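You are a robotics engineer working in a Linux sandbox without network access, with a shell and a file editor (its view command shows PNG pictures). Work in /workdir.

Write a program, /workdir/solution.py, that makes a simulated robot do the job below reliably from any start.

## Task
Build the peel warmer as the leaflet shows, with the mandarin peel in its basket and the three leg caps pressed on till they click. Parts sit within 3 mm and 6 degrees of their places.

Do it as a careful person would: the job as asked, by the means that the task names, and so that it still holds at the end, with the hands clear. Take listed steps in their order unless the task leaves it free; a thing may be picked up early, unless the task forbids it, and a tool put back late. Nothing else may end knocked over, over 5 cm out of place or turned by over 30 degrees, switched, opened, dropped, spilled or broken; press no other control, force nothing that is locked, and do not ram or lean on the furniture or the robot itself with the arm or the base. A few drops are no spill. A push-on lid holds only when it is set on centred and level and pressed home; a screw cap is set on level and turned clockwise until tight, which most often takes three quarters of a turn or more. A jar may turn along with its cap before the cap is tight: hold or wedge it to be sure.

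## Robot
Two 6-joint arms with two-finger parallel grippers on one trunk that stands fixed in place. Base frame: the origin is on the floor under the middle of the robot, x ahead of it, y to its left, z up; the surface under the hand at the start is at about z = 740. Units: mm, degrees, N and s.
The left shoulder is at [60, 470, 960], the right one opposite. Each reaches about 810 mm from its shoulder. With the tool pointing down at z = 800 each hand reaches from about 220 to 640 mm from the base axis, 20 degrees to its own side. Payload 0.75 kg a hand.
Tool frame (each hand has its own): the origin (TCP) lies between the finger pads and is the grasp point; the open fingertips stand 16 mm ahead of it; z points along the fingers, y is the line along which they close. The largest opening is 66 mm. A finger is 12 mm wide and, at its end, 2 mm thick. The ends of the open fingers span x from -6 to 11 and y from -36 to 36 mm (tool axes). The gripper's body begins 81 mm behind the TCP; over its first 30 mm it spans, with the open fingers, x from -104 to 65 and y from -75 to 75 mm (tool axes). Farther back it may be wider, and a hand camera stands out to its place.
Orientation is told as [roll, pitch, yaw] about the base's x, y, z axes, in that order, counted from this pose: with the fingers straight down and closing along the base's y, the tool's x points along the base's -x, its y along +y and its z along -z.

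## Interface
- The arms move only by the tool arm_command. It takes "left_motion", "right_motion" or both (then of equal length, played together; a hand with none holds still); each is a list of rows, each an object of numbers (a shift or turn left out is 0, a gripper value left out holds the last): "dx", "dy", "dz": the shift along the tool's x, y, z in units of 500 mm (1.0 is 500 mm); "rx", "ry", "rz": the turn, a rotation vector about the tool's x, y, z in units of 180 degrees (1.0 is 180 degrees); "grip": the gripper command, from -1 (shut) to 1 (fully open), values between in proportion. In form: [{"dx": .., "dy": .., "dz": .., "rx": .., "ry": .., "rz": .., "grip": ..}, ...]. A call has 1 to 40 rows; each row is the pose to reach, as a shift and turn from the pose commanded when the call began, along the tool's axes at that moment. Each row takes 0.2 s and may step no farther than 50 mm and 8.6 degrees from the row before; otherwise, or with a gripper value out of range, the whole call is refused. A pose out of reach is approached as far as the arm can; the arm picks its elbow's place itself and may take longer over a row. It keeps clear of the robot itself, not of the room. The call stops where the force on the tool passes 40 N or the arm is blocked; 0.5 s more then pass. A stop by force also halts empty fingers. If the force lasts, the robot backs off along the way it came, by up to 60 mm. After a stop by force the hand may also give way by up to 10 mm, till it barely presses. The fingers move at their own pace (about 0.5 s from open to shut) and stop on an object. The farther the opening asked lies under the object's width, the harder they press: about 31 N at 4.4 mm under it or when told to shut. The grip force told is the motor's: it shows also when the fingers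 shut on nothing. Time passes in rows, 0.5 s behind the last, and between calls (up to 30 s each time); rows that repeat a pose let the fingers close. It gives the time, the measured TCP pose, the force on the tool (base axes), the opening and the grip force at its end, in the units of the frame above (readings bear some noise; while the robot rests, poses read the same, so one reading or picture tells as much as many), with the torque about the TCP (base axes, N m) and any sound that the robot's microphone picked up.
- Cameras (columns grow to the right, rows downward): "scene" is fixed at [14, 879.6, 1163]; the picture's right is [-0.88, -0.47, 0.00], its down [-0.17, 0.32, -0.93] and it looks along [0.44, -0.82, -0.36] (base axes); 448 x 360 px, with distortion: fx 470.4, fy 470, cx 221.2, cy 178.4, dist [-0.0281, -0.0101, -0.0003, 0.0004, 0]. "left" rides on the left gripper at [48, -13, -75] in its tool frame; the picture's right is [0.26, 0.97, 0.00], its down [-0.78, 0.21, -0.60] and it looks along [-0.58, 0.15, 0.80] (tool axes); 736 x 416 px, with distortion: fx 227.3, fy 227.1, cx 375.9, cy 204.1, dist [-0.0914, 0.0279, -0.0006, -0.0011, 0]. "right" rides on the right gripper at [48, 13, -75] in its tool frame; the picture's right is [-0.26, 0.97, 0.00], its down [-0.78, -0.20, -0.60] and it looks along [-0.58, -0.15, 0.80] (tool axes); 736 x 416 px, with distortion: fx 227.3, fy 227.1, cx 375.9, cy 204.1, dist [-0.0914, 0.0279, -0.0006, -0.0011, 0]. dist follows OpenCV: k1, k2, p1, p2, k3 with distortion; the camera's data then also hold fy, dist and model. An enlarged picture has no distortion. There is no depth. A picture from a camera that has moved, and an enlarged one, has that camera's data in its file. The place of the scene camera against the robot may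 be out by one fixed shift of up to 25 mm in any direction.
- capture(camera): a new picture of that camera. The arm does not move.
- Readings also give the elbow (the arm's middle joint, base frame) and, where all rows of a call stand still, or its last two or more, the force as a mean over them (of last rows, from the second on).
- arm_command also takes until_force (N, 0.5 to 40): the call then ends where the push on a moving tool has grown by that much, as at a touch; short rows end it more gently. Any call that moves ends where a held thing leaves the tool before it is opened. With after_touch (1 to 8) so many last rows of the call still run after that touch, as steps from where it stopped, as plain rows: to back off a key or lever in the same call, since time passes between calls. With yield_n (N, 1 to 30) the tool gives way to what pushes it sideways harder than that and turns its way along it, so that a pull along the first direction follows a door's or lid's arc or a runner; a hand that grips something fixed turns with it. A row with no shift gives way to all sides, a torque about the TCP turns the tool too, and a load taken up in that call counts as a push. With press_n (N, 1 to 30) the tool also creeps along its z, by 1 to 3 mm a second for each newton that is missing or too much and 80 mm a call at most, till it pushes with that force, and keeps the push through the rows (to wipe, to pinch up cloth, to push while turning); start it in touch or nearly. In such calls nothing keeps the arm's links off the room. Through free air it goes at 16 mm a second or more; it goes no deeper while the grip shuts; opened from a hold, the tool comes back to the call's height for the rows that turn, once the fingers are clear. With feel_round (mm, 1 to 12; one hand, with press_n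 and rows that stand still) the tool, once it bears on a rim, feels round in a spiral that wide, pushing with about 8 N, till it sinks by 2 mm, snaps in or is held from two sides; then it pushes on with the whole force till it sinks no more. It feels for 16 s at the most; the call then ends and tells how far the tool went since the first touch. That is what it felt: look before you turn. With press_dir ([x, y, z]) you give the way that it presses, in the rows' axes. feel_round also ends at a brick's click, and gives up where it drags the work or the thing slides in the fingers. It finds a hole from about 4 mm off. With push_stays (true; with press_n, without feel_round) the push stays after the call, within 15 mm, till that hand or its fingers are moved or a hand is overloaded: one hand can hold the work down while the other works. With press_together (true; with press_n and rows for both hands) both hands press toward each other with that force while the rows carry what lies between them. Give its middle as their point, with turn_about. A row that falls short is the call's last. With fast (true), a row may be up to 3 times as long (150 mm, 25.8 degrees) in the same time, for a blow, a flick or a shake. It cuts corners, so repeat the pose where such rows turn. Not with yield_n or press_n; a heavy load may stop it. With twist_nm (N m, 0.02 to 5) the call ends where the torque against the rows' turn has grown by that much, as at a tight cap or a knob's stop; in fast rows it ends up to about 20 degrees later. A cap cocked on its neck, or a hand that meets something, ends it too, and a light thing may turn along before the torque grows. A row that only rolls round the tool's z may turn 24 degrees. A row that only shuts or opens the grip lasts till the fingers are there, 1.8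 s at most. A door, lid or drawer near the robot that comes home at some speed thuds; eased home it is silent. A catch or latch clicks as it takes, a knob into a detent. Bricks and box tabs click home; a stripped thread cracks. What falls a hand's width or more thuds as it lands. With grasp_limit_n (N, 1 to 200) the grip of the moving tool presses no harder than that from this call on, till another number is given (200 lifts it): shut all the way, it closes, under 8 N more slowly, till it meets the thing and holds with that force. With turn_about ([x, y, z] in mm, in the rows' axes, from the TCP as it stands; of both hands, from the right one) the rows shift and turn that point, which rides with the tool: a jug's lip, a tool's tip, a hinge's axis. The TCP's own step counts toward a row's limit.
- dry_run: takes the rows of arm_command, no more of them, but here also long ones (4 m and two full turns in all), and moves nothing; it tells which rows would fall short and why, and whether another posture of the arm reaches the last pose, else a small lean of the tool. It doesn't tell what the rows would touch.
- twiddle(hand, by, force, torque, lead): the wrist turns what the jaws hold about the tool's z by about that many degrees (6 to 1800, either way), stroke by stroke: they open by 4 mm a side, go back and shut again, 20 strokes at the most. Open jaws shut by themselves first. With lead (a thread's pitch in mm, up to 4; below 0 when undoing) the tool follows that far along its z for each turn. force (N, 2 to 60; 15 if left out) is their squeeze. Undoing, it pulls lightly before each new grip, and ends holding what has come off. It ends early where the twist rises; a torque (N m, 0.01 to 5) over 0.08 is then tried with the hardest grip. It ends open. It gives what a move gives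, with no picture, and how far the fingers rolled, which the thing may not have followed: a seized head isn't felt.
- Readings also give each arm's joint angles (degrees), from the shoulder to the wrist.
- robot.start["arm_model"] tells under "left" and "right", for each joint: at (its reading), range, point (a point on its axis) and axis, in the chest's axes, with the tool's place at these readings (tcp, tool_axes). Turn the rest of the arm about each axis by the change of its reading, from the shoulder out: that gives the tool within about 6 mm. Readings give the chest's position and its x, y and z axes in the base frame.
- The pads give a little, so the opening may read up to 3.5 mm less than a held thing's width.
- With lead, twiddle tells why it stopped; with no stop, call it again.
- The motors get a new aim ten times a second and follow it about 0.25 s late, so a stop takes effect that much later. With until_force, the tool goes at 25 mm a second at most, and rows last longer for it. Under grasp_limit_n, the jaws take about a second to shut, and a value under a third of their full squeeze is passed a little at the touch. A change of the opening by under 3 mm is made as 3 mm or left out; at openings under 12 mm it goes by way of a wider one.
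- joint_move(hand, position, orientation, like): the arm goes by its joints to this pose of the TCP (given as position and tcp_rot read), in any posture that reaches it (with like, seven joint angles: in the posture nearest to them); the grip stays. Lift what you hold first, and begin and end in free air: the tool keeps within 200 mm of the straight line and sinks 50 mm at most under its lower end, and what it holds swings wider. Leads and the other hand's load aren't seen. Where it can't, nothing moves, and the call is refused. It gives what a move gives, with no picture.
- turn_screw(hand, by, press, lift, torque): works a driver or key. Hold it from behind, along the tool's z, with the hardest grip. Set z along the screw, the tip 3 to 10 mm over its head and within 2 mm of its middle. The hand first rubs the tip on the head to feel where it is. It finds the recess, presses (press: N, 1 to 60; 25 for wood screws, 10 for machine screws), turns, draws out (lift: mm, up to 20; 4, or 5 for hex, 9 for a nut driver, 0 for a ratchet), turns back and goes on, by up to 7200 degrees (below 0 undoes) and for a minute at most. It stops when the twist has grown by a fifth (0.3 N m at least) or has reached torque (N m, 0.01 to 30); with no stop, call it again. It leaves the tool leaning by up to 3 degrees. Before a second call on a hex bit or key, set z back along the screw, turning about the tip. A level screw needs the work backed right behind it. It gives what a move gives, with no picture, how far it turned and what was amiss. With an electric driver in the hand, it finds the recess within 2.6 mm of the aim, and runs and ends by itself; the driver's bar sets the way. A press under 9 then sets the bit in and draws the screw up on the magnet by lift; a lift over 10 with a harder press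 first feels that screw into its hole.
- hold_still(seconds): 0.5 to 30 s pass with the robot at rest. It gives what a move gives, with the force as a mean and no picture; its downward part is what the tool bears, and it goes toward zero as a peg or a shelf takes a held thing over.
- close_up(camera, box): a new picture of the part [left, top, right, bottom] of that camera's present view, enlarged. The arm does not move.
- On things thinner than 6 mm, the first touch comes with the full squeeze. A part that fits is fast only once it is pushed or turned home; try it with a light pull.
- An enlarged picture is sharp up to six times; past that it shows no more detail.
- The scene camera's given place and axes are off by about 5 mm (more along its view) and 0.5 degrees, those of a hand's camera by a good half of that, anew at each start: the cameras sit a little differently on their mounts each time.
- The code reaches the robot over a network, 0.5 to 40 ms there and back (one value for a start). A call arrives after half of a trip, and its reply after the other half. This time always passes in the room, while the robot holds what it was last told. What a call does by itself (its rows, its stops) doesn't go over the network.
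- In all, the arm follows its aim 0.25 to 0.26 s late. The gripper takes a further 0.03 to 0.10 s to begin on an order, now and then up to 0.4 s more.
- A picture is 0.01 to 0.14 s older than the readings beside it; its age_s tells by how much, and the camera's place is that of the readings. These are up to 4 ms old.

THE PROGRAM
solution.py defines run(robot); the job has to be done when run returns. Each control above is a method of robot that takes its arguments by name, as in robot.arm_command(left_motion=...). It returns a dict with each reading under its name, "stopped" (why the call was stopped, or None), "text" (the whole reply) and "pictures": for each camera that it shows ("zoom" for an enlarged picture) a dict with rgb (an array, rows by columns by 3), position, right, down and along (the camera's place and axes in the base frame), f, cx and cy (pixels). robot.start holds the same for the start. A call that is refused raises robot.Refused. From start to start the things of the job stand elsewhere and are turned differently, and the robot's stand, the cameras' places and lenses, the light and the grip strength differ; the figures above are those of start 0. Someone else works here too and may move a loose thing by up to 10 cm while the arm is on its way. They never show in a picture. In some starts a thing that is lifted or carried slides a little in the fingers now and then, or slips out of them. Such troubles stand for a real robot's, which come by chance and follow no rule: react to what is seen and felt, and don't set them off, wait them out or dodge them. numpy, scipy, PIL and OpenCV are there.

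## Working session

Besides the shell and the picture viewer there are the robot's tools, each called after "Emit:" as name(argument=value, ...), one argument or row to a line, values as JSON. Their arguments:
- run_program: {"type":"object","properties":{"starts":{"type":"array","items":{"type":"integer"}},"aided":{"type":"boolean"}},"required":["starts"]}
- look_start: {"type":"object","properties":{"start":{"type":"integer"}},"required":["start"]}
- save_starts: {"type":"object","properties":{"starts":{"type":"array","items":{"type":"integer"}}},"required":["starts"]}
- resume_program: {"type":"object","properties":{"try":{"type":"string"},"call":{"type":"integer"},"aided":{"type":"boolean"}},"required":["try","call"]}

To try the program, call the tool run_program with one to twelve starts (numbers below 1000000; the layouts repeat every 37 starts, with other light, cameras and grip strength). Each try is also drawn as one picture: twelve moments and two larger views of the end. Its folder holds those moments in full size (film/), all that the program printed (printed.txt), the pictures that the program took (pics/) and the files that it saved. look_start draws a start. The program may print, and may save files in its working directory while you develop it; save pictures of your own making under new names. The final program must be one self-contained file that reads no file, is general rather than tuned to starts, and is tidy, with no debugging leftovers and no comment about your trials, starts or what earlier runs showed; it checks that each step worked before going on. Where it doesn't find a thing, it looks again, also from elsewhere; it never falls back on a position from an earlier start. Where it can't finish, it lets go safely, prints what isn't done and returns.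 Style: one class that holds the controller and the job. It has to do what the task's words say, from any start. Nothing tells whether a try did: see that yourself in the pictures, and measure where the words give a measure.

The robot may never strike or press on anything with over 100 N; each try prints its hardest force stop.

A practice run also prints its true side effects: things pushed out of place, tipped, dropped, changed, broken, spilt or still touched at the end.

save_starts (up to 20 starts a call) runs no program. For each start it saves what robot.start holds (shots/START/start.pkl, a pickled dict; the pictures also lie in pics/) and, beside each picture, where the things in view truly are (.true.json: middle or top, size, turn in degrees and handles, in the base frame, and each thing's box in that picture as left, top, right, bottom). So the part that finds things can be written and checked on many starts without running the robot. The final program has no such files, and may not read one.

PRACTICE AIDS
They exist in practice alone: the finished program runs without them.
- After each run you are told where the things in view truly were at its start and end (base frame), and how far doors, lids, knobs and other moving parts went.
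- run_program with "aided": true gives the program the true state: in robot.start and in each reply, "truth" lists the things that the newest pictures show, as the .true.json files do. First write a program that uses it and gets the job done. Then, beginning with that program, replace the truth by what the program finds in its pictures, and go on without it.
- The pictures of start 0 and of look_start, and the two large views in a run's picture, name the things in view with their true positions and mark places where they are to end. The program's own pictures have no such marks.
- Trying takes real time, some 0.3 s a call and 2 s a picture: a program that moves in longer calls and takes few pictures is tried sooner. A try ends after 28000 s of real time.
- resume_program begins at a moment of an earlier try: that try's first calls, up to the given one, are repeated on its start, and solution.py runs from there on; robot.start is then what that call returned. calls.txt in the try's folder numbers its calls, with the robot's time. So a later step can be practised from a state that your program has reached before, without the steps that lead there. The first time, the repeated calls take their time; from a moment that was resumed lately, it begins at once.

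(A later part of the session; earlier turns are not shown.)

```bash
cd /workdir && cat src/g_act.py
```

```text
    # ---- Plans

    def carrier(self, thing):
        """The part that a part goes onto."""
        return next(other for other in self.parts if other.kind == thing.mate)

    def seat(self, thing):
        """Where a part is to end, on its carrier as that was last seen."""
        carrier = self.carrier(thing)
        return pose(apply(carrier.frame, [*thing.place, thing.seat - carrier.seat]), about_z(heading(self.base.frame)))

    def is_seated(self, thing):
        miss = middle_of(thing) - apply(self.seat(thing), EZ * thing.solid.height / 2)
        return np.hypot(*miss[:2]) < 2.8 and abs(miss[2]) < 2.5 and tilt_of(thing.frame) < 4

    def picks(self, arm, thing):
        """The ways to take hold of a part where it lies, easiest first."""
        tilt, options = tilt_of(thing.frame), []
        if tilt > 5 and thing.kind != "ring":
            level = np.cross(EZ, thing.frame[:3, 2]) @ thing.frame[:3, :3]
            thing.frame = thing.frame @ pose(rotation=about_z(np.degrees(np.arctan2(-level[0], level[1]))))
        leans = range(-20, 51, 10) if tilt < 45 else range(-175, 176, 10)
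        azimuths = (0, 180) if 45 < tilt < 135 else range(0, 360, 15)
        for lean, side, azimuth in product(leans, (1, -1) if thing.hold[0] else (0,), azimuths):
            hold = grasp(thing.kind, lean, side, azimuth, lying=tilt > 45)
            tool = thing.frame @ hold
            if tool[2, 2] < -0.55 and not (thing.kind == "ring" and abs((azimuth + 90 * side) % 120 - 60) > 20):
                cost = self.effort(arm, tool, thing.width + 2 * thing.gap, rise=30)
                if cost < np.inf:
                    options.append(Record(hold=hold, lean=lean, side=side, azimuth=azimuth, cost=cost))
        return sorted(options, key=lambda option: option.cost)

    def placing(self, arm, thing, grip, leeway=0.0):
        """The easiest way to seat a part with some grip: its cost, and where the part is let go, from its seat."""
        seat, best = self.seat(thing), (np.inf, None)
        for drop in range(0, 31, 5) if thing.kind == "peel" else (0,):
            for spin in range(0, 360, 120 if thing.kind == "ring" else 12):
                end = pose(drop * EZ, about_z(spin))
                tool = seat @ end @ inverse(grip)
                cost = self.effort(arm, tool, thing.width + 7, thing.entry + 30, [thing], leeway) + drop / 2
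                best = min(best, (cost, end), key=lambda option: option[0])
        return best

    def plan(self, arm, thing):
        """The easiest hold that serves both to pick a part up and to seat it, or None."""
        placings, best = {}, (np.inf, None)
        for option in self.picks(arm, thing):
            if option.cost >= best[0]:
                break
            key = (option.lean, option.side, option.azimuth % 120 if thing.kind == "ring" else 0)
            if key not in placings:
                usable = -20 <= option.lean <= (65 if thing.kind == "leg" else 50)
                placings[key] = self.placing(arm, thing, inverse(option.hold))[0] if usable else np.inf
            cost = option.cost + placings[key] + ((option.lean - 22) / 20) ** 2
            best = min(best, (cost, option.hold), key=lambda option: option[0])
        return best[1]

    def free_spots(self, arm, thing):
        """A few places on flat, free ground that suit an arm, near a part."""
        room = np.max([distance_transform_edt(self.ground == level) for level in (0, BOARD)], axis=0) * CELL
        for other in self.others(thing):
            room = np.minimum(room, np.linalg.norm((GRID - middle_of(other))[..., :2], axis=2) - other.solid.radius - 12)
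        size = max(thing.solid.radius, thing.solid.height / 2)
        cost = np.abs(np.linalg.norm((GRID - arm.shoulder)[..., :2], axis=2) - 410) \
            + 0.3 * np.linalg.norm((GRID - middle_of(thing))[..., :2], axis=2) + 3 * np.maximum(size + 40 - room, 0)
        cost[room < size + 6] = np.inf
        spots = []
        while len(spots) < 4 and cost.min() < np.inf:
            cell = np.unravel_index(cost.argmin(), cost.shape)
            spots.append(GRID[cell] + (self.table + self.ground[cell]) * EZ)
            cost[np.linalg.norm(GRID - GRID[cell], axis=2) < 60] = np.inf
        return spots

    def resting(self, arm, thing, grip, spots, leeway=0.0):
        """The easiest way to put a part down with some grip, upright if that can be: its cost and the part's pose."""
        across, best = unit(grip[1, :3] * [1, 1, 0]), (np.inf, None)
        tips = (90, -90) if thing.kind == "leg" else (0, 90, -90) if thing.kind in ROLLERS else (0,)
        for tip, spin in product(tips, range(0, 360, 20)):
            rotation = about_z(spin) @ turn(across * np.radians(tip))
            body = (thing.solid.hull - EZ * thing.solid.height / 2) @ rotation.T
            for rank, spot in enumerate(spots):
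                frame = pose(spot - EZ * body[:, 2].min() - rotation[:, 2] * thing.solid.height / 2, rotation)
                tool = frame @ inverse(grip)
                if tool[2, 2] < -0.55:
                    cost = self.effort(arm, tool, thing.width + 7, 30, [thing], leeway) + 0.3 * rank + 30 * (tip != 0)
                    best = min(best, (cost, frame), key=lambda option: option[0])
        return best

    def plan_righting(self, arm, thing):
        """The easiest hold by which a part can be put down in a better way than it lies, or None."""
        spots, restings, best = self.free_spots(arm, thing), {}, (np.inf, None)
        for option in self.picks(arm, thing):
            key = (option.lean, option.side)
            if key not in restings:
                restings[key] = self.resting(arm, thing, inverse(option.hold), spots)[0]
            best = min(best, (option.cost + restings[key], option.hold), key=lambda option: option[0])
        return best[1]

    # ---- Handling

    def grip_at(self, arm, thing, hold):
        """Bring the fingers round a thing, measuring it on the way, and shut them."""
        self.set_fingers(arm, thing.width + 2 * thing.gap)
        for back in (60, 25):
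            (self.travel if back == 60 else self.slide)(arm, backed(thing.frame @ hold, back), rest=3)
            before = thing.frame
            if not self.track(arm, thing, (3, 1.5)) or np.linalg.norm((thing.frame - before)[:3, 3]) > 15:
                raise RuntimeError("it is not where it was")
        tool = thing.frame @ hold
        for back in (15, 7, 2):
            self.steer(arm, backed(tool, back))
        self.settle(arm, tool, within=(0.9, 0.7))
        self.set_fingers(arm, 0, thing.squeeze)
        if not thing.width - 8 < arm.width < thing.width + 5:
            raise RuntimeError("the fingers did not close on it")

    def pick(self, arm, thing, hold):
        self.grip_at(arm, thing, hold)
        tool = tool_at(arm, arm.q)
        thing.grip, thing.home, thing.origin, arm.held = inverse(tool) @ thing.frame, None, thing.frame, thing
        if thing.kind == "leg":
            for height in (3, 7, 12, 17):
                self.steer(arm, shifted(tool, height * EZ), thing.grip[:3, 3])
        self.slide(arm, shifted(tool, 35 * EZ), rest=3)
        self.check_hold(arm)

    def check_hold(self, arm):
        """Measure how the held part lies in the fingers."""
        thing = arm.held
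        if arm.width < thing.width - 8 or not self.track(arm, thing, (2, 4)) and thing.kind != "peel":
            raise RuntimeError("it is not seen in the fingers")

    def lower(self, arm, tool, point, force=9.0):
        """Let a point of a held part down to its place, giving way sideways and pushing lightly where it sticks.
        Tells how far above that place it has come to rest."""
        start = tool_at(arm, arm.q)
        miss, push, free = apply(start, point) - apply(tool, point), 0.0, True
        tool = shifted(start, -miss)
        while miss[2] > (0.6 if free else 1.2) and push < force:
            step = min(3.0, miss[2]) * free
            wanted = np.r_[0.4 * miss[:2], miss[2] - step]
            after = wanted + self.steer(arm, shifted(tool, wanted), point, push=2.0 * (not free))
            sunk, miss = miss[2] - after[2], after
            push = max(0.0, push + (step if free else 2.0) - sunk)
            free = sunk > 0.4 * step if free else sunk > 0.8
        return miss[2]

    def press(self, arm, point):
        """Push straight down, harder and harder. Tells whether it clicked."""
        start = tool_at(arm, arm.q)
        for _ in range(10):
            sunk = (apply(tool_at(arm, arm.q), point) - apply(start, point))[2]
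            self.steer(arm, shifted(start, sunk * EZ), point, push=4.0)
            if self.clicked or np.linalg.norm(arm.force) > 33 or sunk < -9:
                break
        return self.clicked

    def let_go(self, arm):
        thing = arm.held
        self.relax(arm)
        arm.held = None
        self.set_fingers(arm, thing.width + 7)
        tool = tool_at(arm, arm.q)
        self.steer(arm, backed(tool, 5))
        self.slide(arm, backed(tool, 60), rest=3)

    def sight(self, arm, thing):
        """Measure the base, and the part that another goes onto. Tells whether either was seen."""
        seen, carrier = self.track(arm, self.base, (3, 0.5)), self.carrier(thing)
        return carrier is not self.base and self.track(arm, carrier, (1.2 if seen else 3, 0.4)) or seen

    def put_on(self, arm, thing):
        """Carry a held part to its seat, line it up by sight and set it in. Where it sticks, lift it and aim anew."""
        end = self.placing(arm, thing, thing.grip, leeway=1.2)[1]
        if end is None:
            raise RuntimeError("it cannot be seated as it lies in the fingers")

        def above(height, aside=(0, 0)):
            return shifted(self.seat(thing) @ end, [*aside, max(height - end[2, 3], 0)]) @ inverse(thing.grip)

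        self.travel(arm, above(thing.entry + 35))
        self.check_hold(arm)
        if not self.sight(arm, thing):
            self.base.last = middle_of(self.base)
            raise RuntimeError("the base is not where it was")
        self.slide(arm, above(thing.entry + 16), rest=3)
        for aside in SEARCH_PATTERN:
            for height in (thing.entry + 9, thing.entry + 4):
                self.check_hold(arm)
                self.sight(arm, thing)
                self.settle(arm, above(height, aside), thing.grip[:3, 3], (0.8, 2.0))
            self.settle(arm, above(thing.entry + 1.5, aside), thing.grip[:3, 3], (0.45, 1.5))
            self.clicked = False
            left = self.lower(arm, above(0, aside), thing.grip[:3, 3], 3 if thing.kind == "peel" else 9)
            if left < thing.entered:
                if thing.kind == "cap":
                    thing.clicked = self.clicked or self.press(arm, thing.grip[:3, 3])
                return self.let_go(arm)
            self.relax(arm)
            self.slide(arm, shifted(tool_at(arm, arm.q), (thing.entry + 22 - left) * EZ))
            self.slide(arm, above(thing.entry + 14), rest=3)
        raise RuntimeError("it does not go in")

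    def put_down(self, arm, thing):
        """Put a held part on free ground, or else back where it was."""
        frame = self.resting(arm, thing, thing.grip, self.free_spots(arm, thing), leeway=1.0)[1]
        if frame is None or thing.kind == "leg" and not thing.fallen:
            frame = thing.origin
        tool, point = frame @ inverse(thing.grip), thing.grip[:3, 3]
        self.travel(arm, shifted(tool, 45 * EZ))
        self.slide(arm, shifted(tool, 22 * EZ))
        self.settle(arm, shifted(tool, 19 * EZ), point)
        self.lower(arm, shifted(tool, -1.5 * EZ), point, force=3)
        self.let_go(arm)
        thing.fallen = thing.fallen or tilt_of(frame) > 45

    def recover(self, arm):
        """Get a hand clear after a setback, putting down what it still holds."""
        thing = arm.held
        if thing and (arm.width < thing.width - 8 or arm.slipped or thing.hold[0] and not self.track(arm, thing, (2, 4))):
            self.lose(thing)
            thing.fallen, arm.held = True, None
        if arm.held:
            self.slide(arm, shifted(tool_at(arm, arm.q), 30 * EZ))
            self.take_aim(arm)
            self.track(arm, thing, (2, 4))
            self.put_down(arm, thing)
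        elif not arm.parked:
            self.set_fingers(arm, max(arm.opening, arm.width + 10))
            self.slide(arm, backed(tool_at(arm, arm.q), 40))
            self.take_aim(arm)

    # ---- The job

    def peel_is_in(self, arm):
        """Whether the peel's colour is seen on the floor of the basket."""
        peel = next(thing for thing in self.parts if thing.kind == "peel")
        floor = self.seat(peel)[:3, 3] + 10 * EZ
        self.set_fingers(arm, 0)
        self.go_look(arm, self.viewpoints(arm, floor, (200, 240, 280)), lambda o: o.strain + 30 * o.sight[2])
        view = self.photo(arm, floor, 45)
        places = floor + [(x, y, 0) for x, y in product(range(-24, 25, 3), repeat=2) if np.hypot(x, y) < 25]
        red, _, blue = sample(view.smooth, project(view, places)[0][None])[0].T
        return np.mean(red > 2.2 * blue + 10) > 0.08

    def mount(self, thing):
        """One attempt at a part: seat it, or put it down so that it can be seated. Tells whether it sits."""
        if self.base.last is not None:
            self.find_base_again()
        self.inspect(thing)
        arms = sorted(self.arms.values(), key=lambda arm: np.linalg.norm(arm.shoulder - middle_of(thing)))
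        if self.is_seated(thing) and thing.kind != "cap":
            return True
        for plan, arm in product((self.plan, self.plan_righting), arms):
            hold = plan(arm, thing)
            if hold is not None:
                break
        else:
            raise RuntimeError("there is no way to take it")
        self.pick(arm, thing, hold)
        if plan == self.plan_righting:
            self.put_down(arm, thing)
            return False
        self.put_on(arm, thing)
        thing.fallen = True
        if thing.kind == "peel":
            return self.peel_is_in(arm)
        self.sight(arm, thing)
        return self.track(arm, thing, (2, 2)) and self.is_seated(thing) and (thing.kind != "cap" or thing.clicked)

    def next_part(self, kind):
        """A loose part of some kind. Legs and caps go first to the socket that is farthest from their arm."""
        loose = [thing for thing in self.parts if thing.kind == kind and thing.home is None]
        thing = min(loose, key=lambda t: np.inf if t.frame is None else t.frame[0, 3])
        if kind in ("leg", "cap"):
            shoulder = self.arms["left" if kind == "leg" else "right"].shoulder
            taken = [other.place for other in self.parts if other.kind == kind and other.home is not None]
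            thing.place = max(set(SOCKETS) - set(taken),
                              key=lambda place: np.linalg.norm(apply(self.base.frame, [*place, 0]) - shoulder))
        return thing

    def fit_part(self, thing):
        for _ in range(7):
            try:
                if self.mount(thing):
                    thing.home = pose([*thing.place, thing.seat])
                    return self.move_base(self.base.frame)
                print(f"{thing.name}: not seated yet")
            except RuntimeError as setback:
                print(f"{thing.name}: {setback}")
                for arm in self.arms.values():
                    self.recover(arm)
        raise RuntimeError(f"the {thing.name} could not be fitted")

    def build(self):
        self.get_ready()
        point = self.base.frame[:3, 3] + 50 * EX
        self.survey(self.arm_for(point), point)
        self.find(self.parts)
        for kind in [thing.kind for thing in self.parts[1:]]:
            self.fit_part(self.next_part(kind))
        for arm in self.arms.values():
            self.park(arm)
```

```bash
cd /workdir && cat src/d_kin.py src/e_ctl.py src/c_shapes.py src/d_grip.py
```

```text
BOARD = 8.0
PAD = 11.0
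CELL = 2.0
GRID = np.stack(np.meshgrid(np.arange(200, 800, CELL), np.arange(-800, 800, CELL), [0], indexing="ij"), -1)[:, :, 0]
FOUND = 0.4
SURVEY_SPOTS = ([(350, 300, 0), (530, 280, 0)], [(430, 110, 30), (430, 480, -30)], [(620, 220, 30), (310, 130, -20)],
                [(590, 480, 0), (310, 520, 30)], [(450, 660, 0), (600, 30, -20)])
SEARCH_PATTERN = ((0, 0), (0, 0), (1.2, 0.7), (-1.2, 0.7), (0, -1.4))
ROLLERS = ("holder", "tealight", "cap")
HANDS = ("left", "right")
CAMERA_PLACES = {"left": (48.25, -12.8, -74.6), "right": (48.25, 12.8, -74.6)}
TOOL_DOWN = np.diag([-1.0, 1.0, -1.0])
JOINT_LOW = np.radians([-150, -60, 8, -168, 8, -168])
JOINT_HIGH = np.radians([150, 78, 150, 168, 120, 168])
TRIM_SPREAD = np.r_[[3.0] * 6, 0.1, 0.15, 0.4, 0.4, [3.5] * 3, [0.4] * 3]
STIFFNESS = 1000 * np.degrees([3.0, 4.5, 4.0, 2.0, 2.0, 2.0])
REVERSAL_ERROR = np.array([[0.4, 1.6, 1.3, 0.25, 0.25, 0.0], [0.4, 0.0, 1.3, 0.25, 0.25, 0.0]])
SIGHTING_SPREAD = np.r_[[0.3] * 3, np.radians([0.12] * 3)]


def about_y(radians):
    return turn(EY * radians)


def leaning(azimuth, lean):
    """Tool axes with the fingers leaning toward an azimuth, the camera behind them."""
    return about_z(azimuth) @ about_y(-np.radians(lean)) @ TOOL_DOWN


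def bearing(arm, point):
    return np.degrees(np.arctan2(point[1] - arm.shoulder[1], point[0] - arm.shoulder[0]))


def chain(arm, q):
    """The tool's pose at some joint angles, with each joint's axis and a point on it."""
    waist = turn(EZ * q[0])
    upper, fore = waist @ about_y(q[1]), waist @ about_y(q[1] + q[2])
    rolled = fore @ turn(EZ * q[3])
    hand = rolled @ about_y(q[4]) @ turn(EZ * q[5])
    elbow = arm.shoulder + arm.links[0] * upper[:, 2]
    wrist = elbow + arm.links[1] * fore[:, 2]
    axes = np.array([EZ, waist[:, 1], waist[:, 1], fore[:, 2], rolled[:, 1], hand[:, 2]])
    points = np.array([arm.shoulder, arm.shoulder, elbow, wrist, wrist, wrist])
    return pose(wrist + arm.links[2] * hand[:, 2], hand), axes, points


def forward(arm, q):
    return chain(arm, q)[0]


def jacobian(arm, q, point):
    """The twist of the hand about a point, for each joint's turn."""
    _, axes, points = chain(arm, q)
    return np.vstack([np.cross(axes, point - points).T, axes.T])


def solve_joints(arm, frame):
    """Joint angles for a tool pose, with the elbow up and the wrist bent down."""
    upper, fore, tool = arm.links
    x, y, z = frame[:3, 3] - tool * frame[:3, 2] - arm.shoulder
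    bend = np.arccos(np.clip((x * x + y * y + z * z - upper ** 2 - fore ** 2) / (2 * upper * fore), -1, 1))
    waist = np.arctan2(y, x)
    shoulder = np.arctan2(np.hypot(x, y), z) - np.arctan2(fore * np.sin(bend), upper + fore * np.cos(bend))
    rest = (turn(EZ * waist) @ about_y(shoulder + bend)).T @ frame[:3, :3]
    return np.array([waist, shoulder, bend, np.arctan2(rest[1, 2], rest[0, 2]),
                     np.arccos(np.clip(rest[2, 2], -1, 1)), np.arctan2(rest[2, 1], -rest[2, 0])])


def weight_torques(arm, q):
    """About how hard (N m) the links' weight turns each joint."""
    tool, axes, points = chain(arm, q)
    centres = np.array([(points[1] + points[2]) / 2, (points[2] + points[3]) / 2, tool[:3, 3] - 110 * tool[:3, 2]])
    carried = np.array([[1, 1, 1], [0, 1, 1], [0, 0, 1], [0, 0, 1]])
    levers = carried @ centres - carried.sum(axis=1)[:, None] * points[1:5]
    return np.r_[0, 0.009 * (axes[1:5, 1] * levers[:, 0] - axes[1:5, 0] * levers[:, 1]), 0]


def joint_errors(arm, q, trim):
    """How far the links stand from the motors' readings: an offset, and a sag under their weight."""
    return np.radians(trim[:6] + np.r_[0, trim[6:10], 0] * weight_torques(arm, q))


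def lag(arm, q):
    """How far friction and weight keep the aims from the joints, going backward and going forward."""
    load = weight_torques(arm, q)[1]
    return np.radians([[-0.07, -0.19 - 0.21 * load, -0.95, -0.16, -0.2, -0.17],
                       [0.07, 0.05 - 0.05 * load, -0.05, 0.16, 0.2, 0.17]])


def camera_mount(arm, trim):
    return arm.mount @ pose(trim[10:13], turn(np.radians(trim[13:16])))


def camera_at(arm, q, trim):
    return forward(arm, q + joint_errors(arm, q, trim)) @ camera_mount(arm, trim)


def tool_at(arm, q):
    """Where the fingers truly are at these readings."""
    return camera_at(arm, q, arm.trim) @ inverse(arm.eye)


def joints_for(arm, tool):
    """The readings at which the fingers truly have this pose."""
    links = solve_joints(arm, tool @ arm.eye @ inverse(camera_mount(arm, arm.trim)))
    return links - joint_errors(arm, links - np.radians(arm.trim[:6]), arm.trim)


def strain(q):
    """How awkward a posture is; infinite past the joints' ends."""
    if (q < JOINT_LOW).any() or (q > JOINT_HIGH).any():
        return np.inf
    _, _, elbow, roll, pitch, spin = np.abs(np.degrees(q))
    return (max(0, 45 - elbow) / 12) ** 2 + (max(0, 30 - pitch) / 8) ** 2 + (max(0, elbow - 125) / 12) ** 2 \
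        + (roll / 90) ** 2 + (max(0, spin - 120) / 25) ** 2 + (max(0, pitch - 105) / 8) ** 2


def fine_step(arm, tool, point, slack=1.0):
    """The joints' step toward a tool pose, judged at a point of the tool. A joint that would have to turn back
    through its play stays still if the others can make up for it. Slack is how little the height matters."""
    now = tool_at(arm, arm.q)
    weights = np.array([1, 1, 1 / slack, 55, 55, 55])
    error = weights * np.r_[apply(tool, point) - apply(now, point), twist_to(now, tool)[3:]]
    rows = weights[:, None] * jacobian(arm, arm.q, apply(now, point))
    best = (np.inf, None)
    for free in product((True, False), repeat=5):
        free, step = np.array(free + (True,)), np.zeros(6)
        step[free] = np.linalg.lstsq(rows[:, free], error, rcond=1e-3)[0]
        cost = ((rows @ step - error) ** 2).sum() + (np.where(step < 0, *REVERSAL_ERROR)[step * arm.way < 0] ** 2).sum()
        best = min(best, (cost, step), key=lambda option: option[0])
    return best[1]


def grasp(kind, lean, side, azimuth, lying=False):
    """The tool's pose in a part's frame: across the part, or on its wall at one side."""
    radius, height = PARTS[kind].hold
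    if lying and kind != "leg":
        height = min(height, 0.4 * SHAPES[kind].height)
    return pose(rotation=about_z(azimuth)) @ pose([0, side * radius, height], leaning(0, lean)) @ pose(-PAD * EZ)


def backed(tool, distance):
    return tool @ pose(-distance * EZ)


class PeelWarmerJob:
    """The arm controller and the job."""

    def __init__(self, robot):
        self.robot = robot
        self.arms = {hand: self.describe_arm(hand) for hand in HANDS}
        self.table = 740.0
        self.ground = np.full(GRID.shape[:2], np.nan)
        self.leaflet = None
        self.sightings = []
        self.parts = [Record(kind=kind, solid=SHAPES[kind], frame=None, grip=None, home=None, last=None, fallen=False,
                             share=0.0, place=(0, 0), origin=None, clicked=False, **vars(PARTS[kind]))
                      for kind in PARTS for _ in range(3 if kind in ("leg", "cap") else 1)]
        self.base = self.parts[0]
        self.base.home = np.eye(4)
        self.stands = []
        self.clicked = False
        self.read(robot.start)

    @property
    def things(self):
        """All that is known to be on the table."""
        return [thing for thing in self.parts + self.stands if thing.frame is not None]

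    @property
    def assembly(self):
        """The base with all that is seated on it, as one thing."""
        members = [(thing.solid, thing.home) for thing in self.parts if thing.home is not None]
        return Record(kind="base", solid=compound(members), frame=self.base.frame)

    # ---- Arms

    def describe_arm(self, hand):
        start = self.robot.start
        model = start["arm_model"][hand]
        shoulder, elbow, wrist = (np.array(model["point"][k]) for k in (1, 3, 5))
        links = np.linalg.norm([elbow - shoulder, wrist - elbow, model["tcp"] - wrist], axis=1)
        tool, camera = self.read_pose(start, hand), self.picture_pose(start["pictures"][hand])
        mount = pose(CAMERA_PLACES[hand], tool[:3, :3].T @ camera[:3, :3])
        return Record(hand=hand, shoulder=shoulder + start["chest position"], links=links, mount=mount, eye=mount,
                      bias=(camera - tool @ mount)[:3, 3], trim=np.zeros(16), aim=None, way=np.zeros(6), opening=66.0, held=None, wood=None, parked=False,
                      slipped=False)

    @staticmethod
    def read_pose(reading, hand):
        rotation = Rotation.from_euler("xyz", reading[hand + "_tcp_rot"], degrees=True).as_matrix()
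        return pose(reading[hand + "_position"], rotation @ TOOL_DOWN)

    @staticmethod
    def picture_pose(picture):
        axes = np.array([picture["right"], picture["down"], picture["along"]]).T
        return pose(picture["position"], Rotation.from_matrix(axes).as_matrix())

    def read(self, reading):
        for hand, arm in self.arms.items():
            self.set_joints(arm, solve_joints(arm, shifted(self.read_pose(reading, hand), arm.bias)))
            arm.width = reading[hand + "_gripper_width"]
            arm.force = np.array(reading[hand + "_ft_force"])
        return reading

    @staticmethod
    def set_joints(arm, q):
        arm.q = q
        if arm.held:
            arm.held.frame = tool_at(arm, q) @ arm.held.grip

    def take_aim(self, arm):
        """Give the motors a known aim at the arm's present place."""
        aim = forward(arm, arm.q + lag(arm, arm.q).mean(axis=0))
        angles = Rotation.from_matrix(aim[:3, :3] @ TOOL_DOWN).as_euler("xyz", degrees=True)
        self.read(self.robot.joint_move(hand=arm.hand, position=aim[:3, 3].tolist(), orientation=angles.tolist()))
        arm.aim = solve_joints(arm, aim)

    def send(self, arm, aims, pace=45.0, rest=2, **options):
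        """Lead the motors through some joint aims, at most pace (mm) in a row, and let them rest."""
        rows, last, arm.parked = [], arm.aim, False
        for aim in aims:
            count = 1
            while True:
                steps = [last + (aim - last) * k / count for k in range(count + 1)]
                frames = [forward(arm, q) for q in steps]
                moves = np.array([twist_to(a, b) for a, b in zip(frames, frames[1:])])
                excess = max(np.linalg.norm(moves[:, :3], axis=1).max() / pace,
                             np.degrees(np.linalg.norm(moves[:, 3:], axis=1).max()) / 8,
                             np.degrees(np.abs(aim - last).max()) / count / 12)
                if excess <= 1:
                    break
                count = int(np.ceil(count * excess))
            rows += steps[1:]
            last = aim
        rows += [last] * rest
        while rows:
            origin, batch = inverse(forward(arm, arm.aim)), []
            for q in rows[:40]:
                step = origin @ forward(arm, q)
                if batch and angle_of(step) > 150:
                    break
                values = np.r_[step[:3, 3] / 500, turn_vector(step[:3, :3]) / np.pi, arm.opening / 33 - 1]
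                batch.append(dict(zip(("dx", "dy", "dz", "rx", "ry", "rz", "grip"), values.tolist())))
            reply = self.read(self.robot.arm_command(**{arm.hand + "_motion": batch}, **options))
            arm.aim, rows = rows[len(batch) - 1], rows[len(batch):]
            self.clicked |= "click" in reply["text"]
            arm.slipped = "left the tool" in (reply["stopped"] or "")
            if reply["stopped"]:
                arm.aim = arm.q
                raise RuntimeError(reply["stopped"])
        return reply

    def drive(self, arm, path, pace=45.0, rest=2):
        """Bring the readings along a joint path. Each aim leads its joint by the lag that friction causes."""
        aims, last, lead = [], arm.q, np.clip(arm.aim - arm.q, *lag(arm, arm.q))
        for q in path:
            way = np.clip((q - last) / np.radians(0.1), -1, 1)
            backward, onward = lag(arm, q)
            lead = lead + np.abs(way) * (np.where(way > 0, onward, backward) - lead)
            aims.append(q + lead)
            arm.way, last = np.where(np.abs(way) > 0.5, np.sign(way), arm.way), q
        return self.send(arm, aims, pace, rest)

    def steer(self, arm, tool, point=PAD * EZ, slack=1.0, push=0.0):
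        """One small, exact step toward a tool pose, with a further push (N) straight down if asked."""
        step = fine_step(arm, tool, point, slack)
        step += push * -jacobian(arm, arm.q, apply(tool, point))[2] / STIFFNESS
        play = 0.8 * np.ptp(lag(arm, arm.q), axis=0) * np.sign(step) * (step * arm.way < 0)
        arm.way = np.where(step != 0, np.sign(step), arm.way)
        self.send(arm, [arm.aim + step + play], pace=6, rest=1)
        return apply(tool_at(arm, arm.q), point) - apply(tool, point)

    def settle(self, arm, tool, point=PAD * EZ, within=(0.4, 1.5)):
        """Steer a point of the tool to its place, within some millimetres sideways and in height."""
        for _ in range(7):
            now = tool_at(arm, arm.q)
            miss = apply(now, point) - apply(tool, point)
            if np.hypot(*miss[:2]) < within[0] and abs(miss[2]) < within[1] and angle_of(inverse(now) @ tool) < 1.5:
                break
            self.steer(arm, tool, point, within[1] / within[0])

    def relax(self, arm):
        """Stop pushing."""
        self.send(arm, [arm.q + np.clip(arm.aim - arm.q, *lag(arm, arm.q))], rest=1)

    def set_fingers(self, arm, opening, squeeze=200):
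        arm.opening = float(min(opening, 66))
        self.send(arm, [], rest=3 if opening else 8 if squeeze < 30 else 5, grasp_limit_n=squeeze)


AXIS = [(0, 0)]
SOCKETS = [(62 * np.cos(a), 62 * np.sin(a)) for a in np.radians([0, 120, 240])]
SHAPES = {
    "base": shape((AXIS, [(0, 0), (79.8, 0), (79.8, 10, .3), (78.2, 12, .3), (0, 12)]),
                  (SOCKETS, [(5.1, 12), (11.9, 12, .3), (10.4, 30, .7), (6, 30, .5), (5.1, 28.6, .7)]),
                  (AXIS, [(0, 12), (3.6, 12, .5), (3.6, 15.6), (2.5, 17.5), (0, 17.5)]),
                  (AXIS, [(29.9, 12), (33.8, 12), (33.8, 15.2), (32.8, 16.2), (30.9, 16.2), (29.9, 15.2)])),
    "holder": shape((AXIS, [(4.5, 1.3), (5.6, 0, .5), (23.5, 0), (24, .6), (24, 12, .4), (21, 12, .5), (20, 11, .5),
                            (20, 7, .3), (4.5, 7, 1)])),
    "tealight": shape((AXIS, [(0, 0), (18, 0), (19, 1), (19, 15.2), (18.75, 16, 1), (0, 16)])),
    "chimney": shape((AXIS, [(25.9, 0, 1), (29, 0, 1), (29, 52.1, 1), (25.9, 52.1, 1)]), clear=True),
    "leg": shape((AXIS, [(0, 0), (3.8, 0, .5), (4.9, 1.4, .5), (4.9, 18), (7.5, 18, .7), (7.5, 99.8, 1), (4, 99.8, .5),
                         (4, 116.6, .7), (1.9, 119, .7), (0, 119)])),
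    "stand": shape((AXIS, [(5.1, 0), (13.5, 0), (11, 18, .5), (5.1, 18, .5)])),
    "ring": shape((AXIS, [(43.1, 0, .3), (54.15, 0), (54.15, 8, .5), (44, 8, .3), (43.1, 7.1, .3)]),
                  (SOCKETS, [(4.8, 1.3), (5.9, 0), (10.65, 0), (10.65, 8, .3), (4.8, 8, .8)])),
    "cap": shape((AXIS, [(4.15, 1, .7), (5.15, 0, .5), (7, 0, .3), (9, 2.9, .3), (9, 11, .5), (7, 15, .5), (3, 18, .5),
                         (0, 18), (0, 13), (4.15, 13)])),
    "pot": shape((AXIS, [(0, 0), (36.8, 0), (41.9, 4.1), (41.9, 38.2), (50, 38.2, .3), (50, 40.8, .7), (41.9, 40.8, .3),
                         (41.9, 56, 1), (39.1, 56, 1), (39.1, 2.7, .4), (0, 2.7)])),
    "basket": shape((AXIS, [(0, 0), (28.9, 0), (30.3, 2.5), (30.3, 23.8), (38.3, 30.8), (38.3, 36.2), (43, 36.2),
                            (43, 49, 1), (40.3, 49, 1), (40.3, 38.8, .3), (35.1, 38.8, .7), (35.1, 31, .7),
                            (28.1, 24, .7), (28.1, 2), (0, 2)])),
    "peel": shape((AXIS, [(12.5, 0), (15.3, 0), (17.4, 5), (18, 10), (17.4, 15), (15.3, 20, 1), (12.5, 20, 1),
                          (15, 10)])),
    "lid": shape((AXIS, [(0, 0), (38.7, 0), (39.6, 1.1), (39.6, 5.7, 1), (26.2, 11.8, .4), (5.8, 14.6), (5.8, 20),
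                         (7.9, 20), (10, 22), (10, 30.9, .5), (8, 33, .5), (0, 33)])),
}


def part(name, materials, hold, width, squeeze, mate, seat, entry, entered):
    return Record(name=name, materials=materials, hold=hold, width=width, squeeze=squeeze, mate=mate, seat=seat,
                  entry=entry, entered=entered, gap=min(7, (66 - width) / 2))


# In the leaflet's order. Where the fingers hold a part (radius, height), its width there and the squeeze it bears;
# the part that it goes onto and the height of its seat; how far above the seat it first meets anything, and how far
# above the seat it is surely on its way in.
PARTS = {
    "base": part("base", ["black"], (0, 25), 22, 200, None, 0, 0, 0),
    "holder": part("tealight holder", ["teal"], (0, 11), 48, 20, "base", 12, 6, 2.5),
    "tealight": part("tealight", ["white"], (0, 13.5), 38, 8, "holder", 19, 5, 2.5),
    "chimney": part("glass chimney", ["grey", "white"], (0, 42), 58, 15, "base", 12, 24, 2.2),
    "leg": part("leg", ["brass"], (0, 82), 15, 200, "base", 12, 18, 9),
    "ring": part("pot ring", ["black"], (48.5, 7.5), 11.3, 200, "base", 112, 19, 8),
    "cap": part("leg cap", ["red"], (0, 8.5), 18, 200, "ring", 120, 11, 7),
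    "pot": part("copper pot", ["copper"], (40.5, 49), 2.8, 200, "ring", 81.8, 38, 10),
    "basket": part("steeping basket", ["grey", "white"], (41.6, 47), 2.7, 200, "pot", 101.6, 36, 3),
    "peel": part("mandarin peel", ["orange", "copper"], (0, 13), 34, 4, "basket", 103.6, 47, 20),
    "lid": part("copper lid", ["copper"], (0, 27), 20, 200, "basket", 140.4, 9, 4),
}


def finger_section(z, x_low, x_high, thickness):
    """Corners of a finger's cross-section, with y counted outward from the pad at the tip. The pads toe in."""
    inner = 0.102 * (16 - z)
    return [(x, y, z) for x in (x_low, x_high) for y in (inner, inner + thickness)]


def block(x, y, z):
    return [(a, b, c) for a in x for b in y for c in z]


def cloud(corners, spacing):
    """Points over the outside of a body between two four-cornered sections."""
    first, second = np.reshape(corners, (2, 2, 2, 3)).astype(float)
    counts = [int(np.ceil(np.linalg.norm(d, axis=-1).max() / spacing)) + 1
              for d in (second - first, np.r_[first[1] - first[0], second[1] - second[0]], second[:, 1] - second[:, 0])]
    u, v, w = (g.reshape(-1, 1) for g in np.meshgrid(*(np.linspace(0, 1, n) for n in counts)))
    box = first[..., None, :] * (1 - u) + second[..., None, :] * u
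    side = box[0] * (1 - v) + box[1] * v
    points = (side[0] * (1 - w) + side[1] * w)[(np.c_[u, v, w] % 1 == 0).any(axis=1)]
    return np.c_[points, np.full(len(points), 0.3 * spacing)]


TIP, KNUCKLE = finger_section(16, -5.03, 5.03, 1.63), finger_section(-5, -12.7, 9, 9.2)
WAIST, BULGE = finger_section(-33, -23, 14.3, 18.8), finger_section(-44, -27, 22, 23.5)
ROOT, SLIDER = finger_section(-56, -28, 22, 25), finger_section(-76, -23, 16, 23)
FINGER = np.r_[cloud(TIP + KNUCKLE, 3) - [0, 0, 0, 0.9], cloud(KNUCKLE + WAIST, 7), cloud(BULGE + SLIDER, 14)]
BODY = np.concatenate([cloud(block(*box), 16) for box in (
    ((-23, 18), (-78, 78), (-76, -105)), ((22, 60), (-22, 22), (-70, -92)), ((-104, -30), (-26, 26), (-90, -130)),
    ((-26, 26), (-26, 26), (-110, -230)))])


def tip_offset(opening):
    return max(0.0, opening / 2 - 0.1)


def both_fingers(points, opening):
    outward = np.array(points, float)
    outward[:, 1] += tip_offset(opening)
    mirrored = outward.copy()
    mirrored[:, 1] *= -1
    return outward, mirrored


def finger_hulls(tool, opening, margin=1.0):
    """The fingers as convex bodies that hide things from the hand's camera."""
    return [ConvexHull(apply(tool, corners)).equations - [0, 0, 0, margin]
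            for piece in (TIP + WAIST, WAIST + BULGE + ROOT + SLIDER) for corners in both_fingers(piece, opening)]


def finger_wire(opening, eye):
    """The straight edges of both fingers that the hand's camera sees."""
    apex, fork = (-1.33, 1.8, -1.55), [(5.25, 5.35, -36.3), (-17.8, 6.4, -46.6)]
    ends = [(TIP[0], TIP[2]), (TIP[0], WAIST[0]), (TIP[2], WAIST[2]), (TIP[3], WAIST[3]), (apex, fork[0]), (apex, fork[1])]
    points, tangents = [], []
    for a, b in np.array(ends, float):
        steps = np.arange(0.5, np.linalg.norm(b - a), 0.8)[:, None]
        for side, sign in zip(both_fingers(a + steps * unit(b - a), opening), (1, -1)):
            points.append(side)
            tangents.append(np.tile(unit(b - a) * [1, sign, 1], (len(side), 1)))
    points, tangents = np.concatenate(points), np.concatenate(tangents)
    seen = ~np.any([hidden_by_hull(hull, points, eye) for hull in finger_hulls(np.eye(4), opening, -0.15)], axis=0)
    return Record(wire=(points[seen], tangents[seen], np.ones(seen.sum())), members=(), radius=25.0, height=20.0)


def distance_to(solid, frame, points):
    """Signed distances from points to a solid."""
    local = apply(inverse(frame), points)
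    ox, oy, r0, z0, r1, z1 = solid.faces.T[:6]
    dr, dz = r1 - r0, z1 - z0
    u, w = np.hypot(local[:, :1] - ox, local[:, 1:2] - oy) - r0, local[:, 2:] - z0
    along = np.clip((u * dr + w * dz) / (dr * dr + dz * dz), 0, 1)
    distance = np.hypot(u - along * dr, w - along * dz).min(axis=1)
    beneath = ((u >= 0) != (u >= dr)) & ((u * dz - w * dr) * dr > 0)
    return np.where((beneath * np.sign(dr)).sum(axis=1) < 0, -distance, distance)
```

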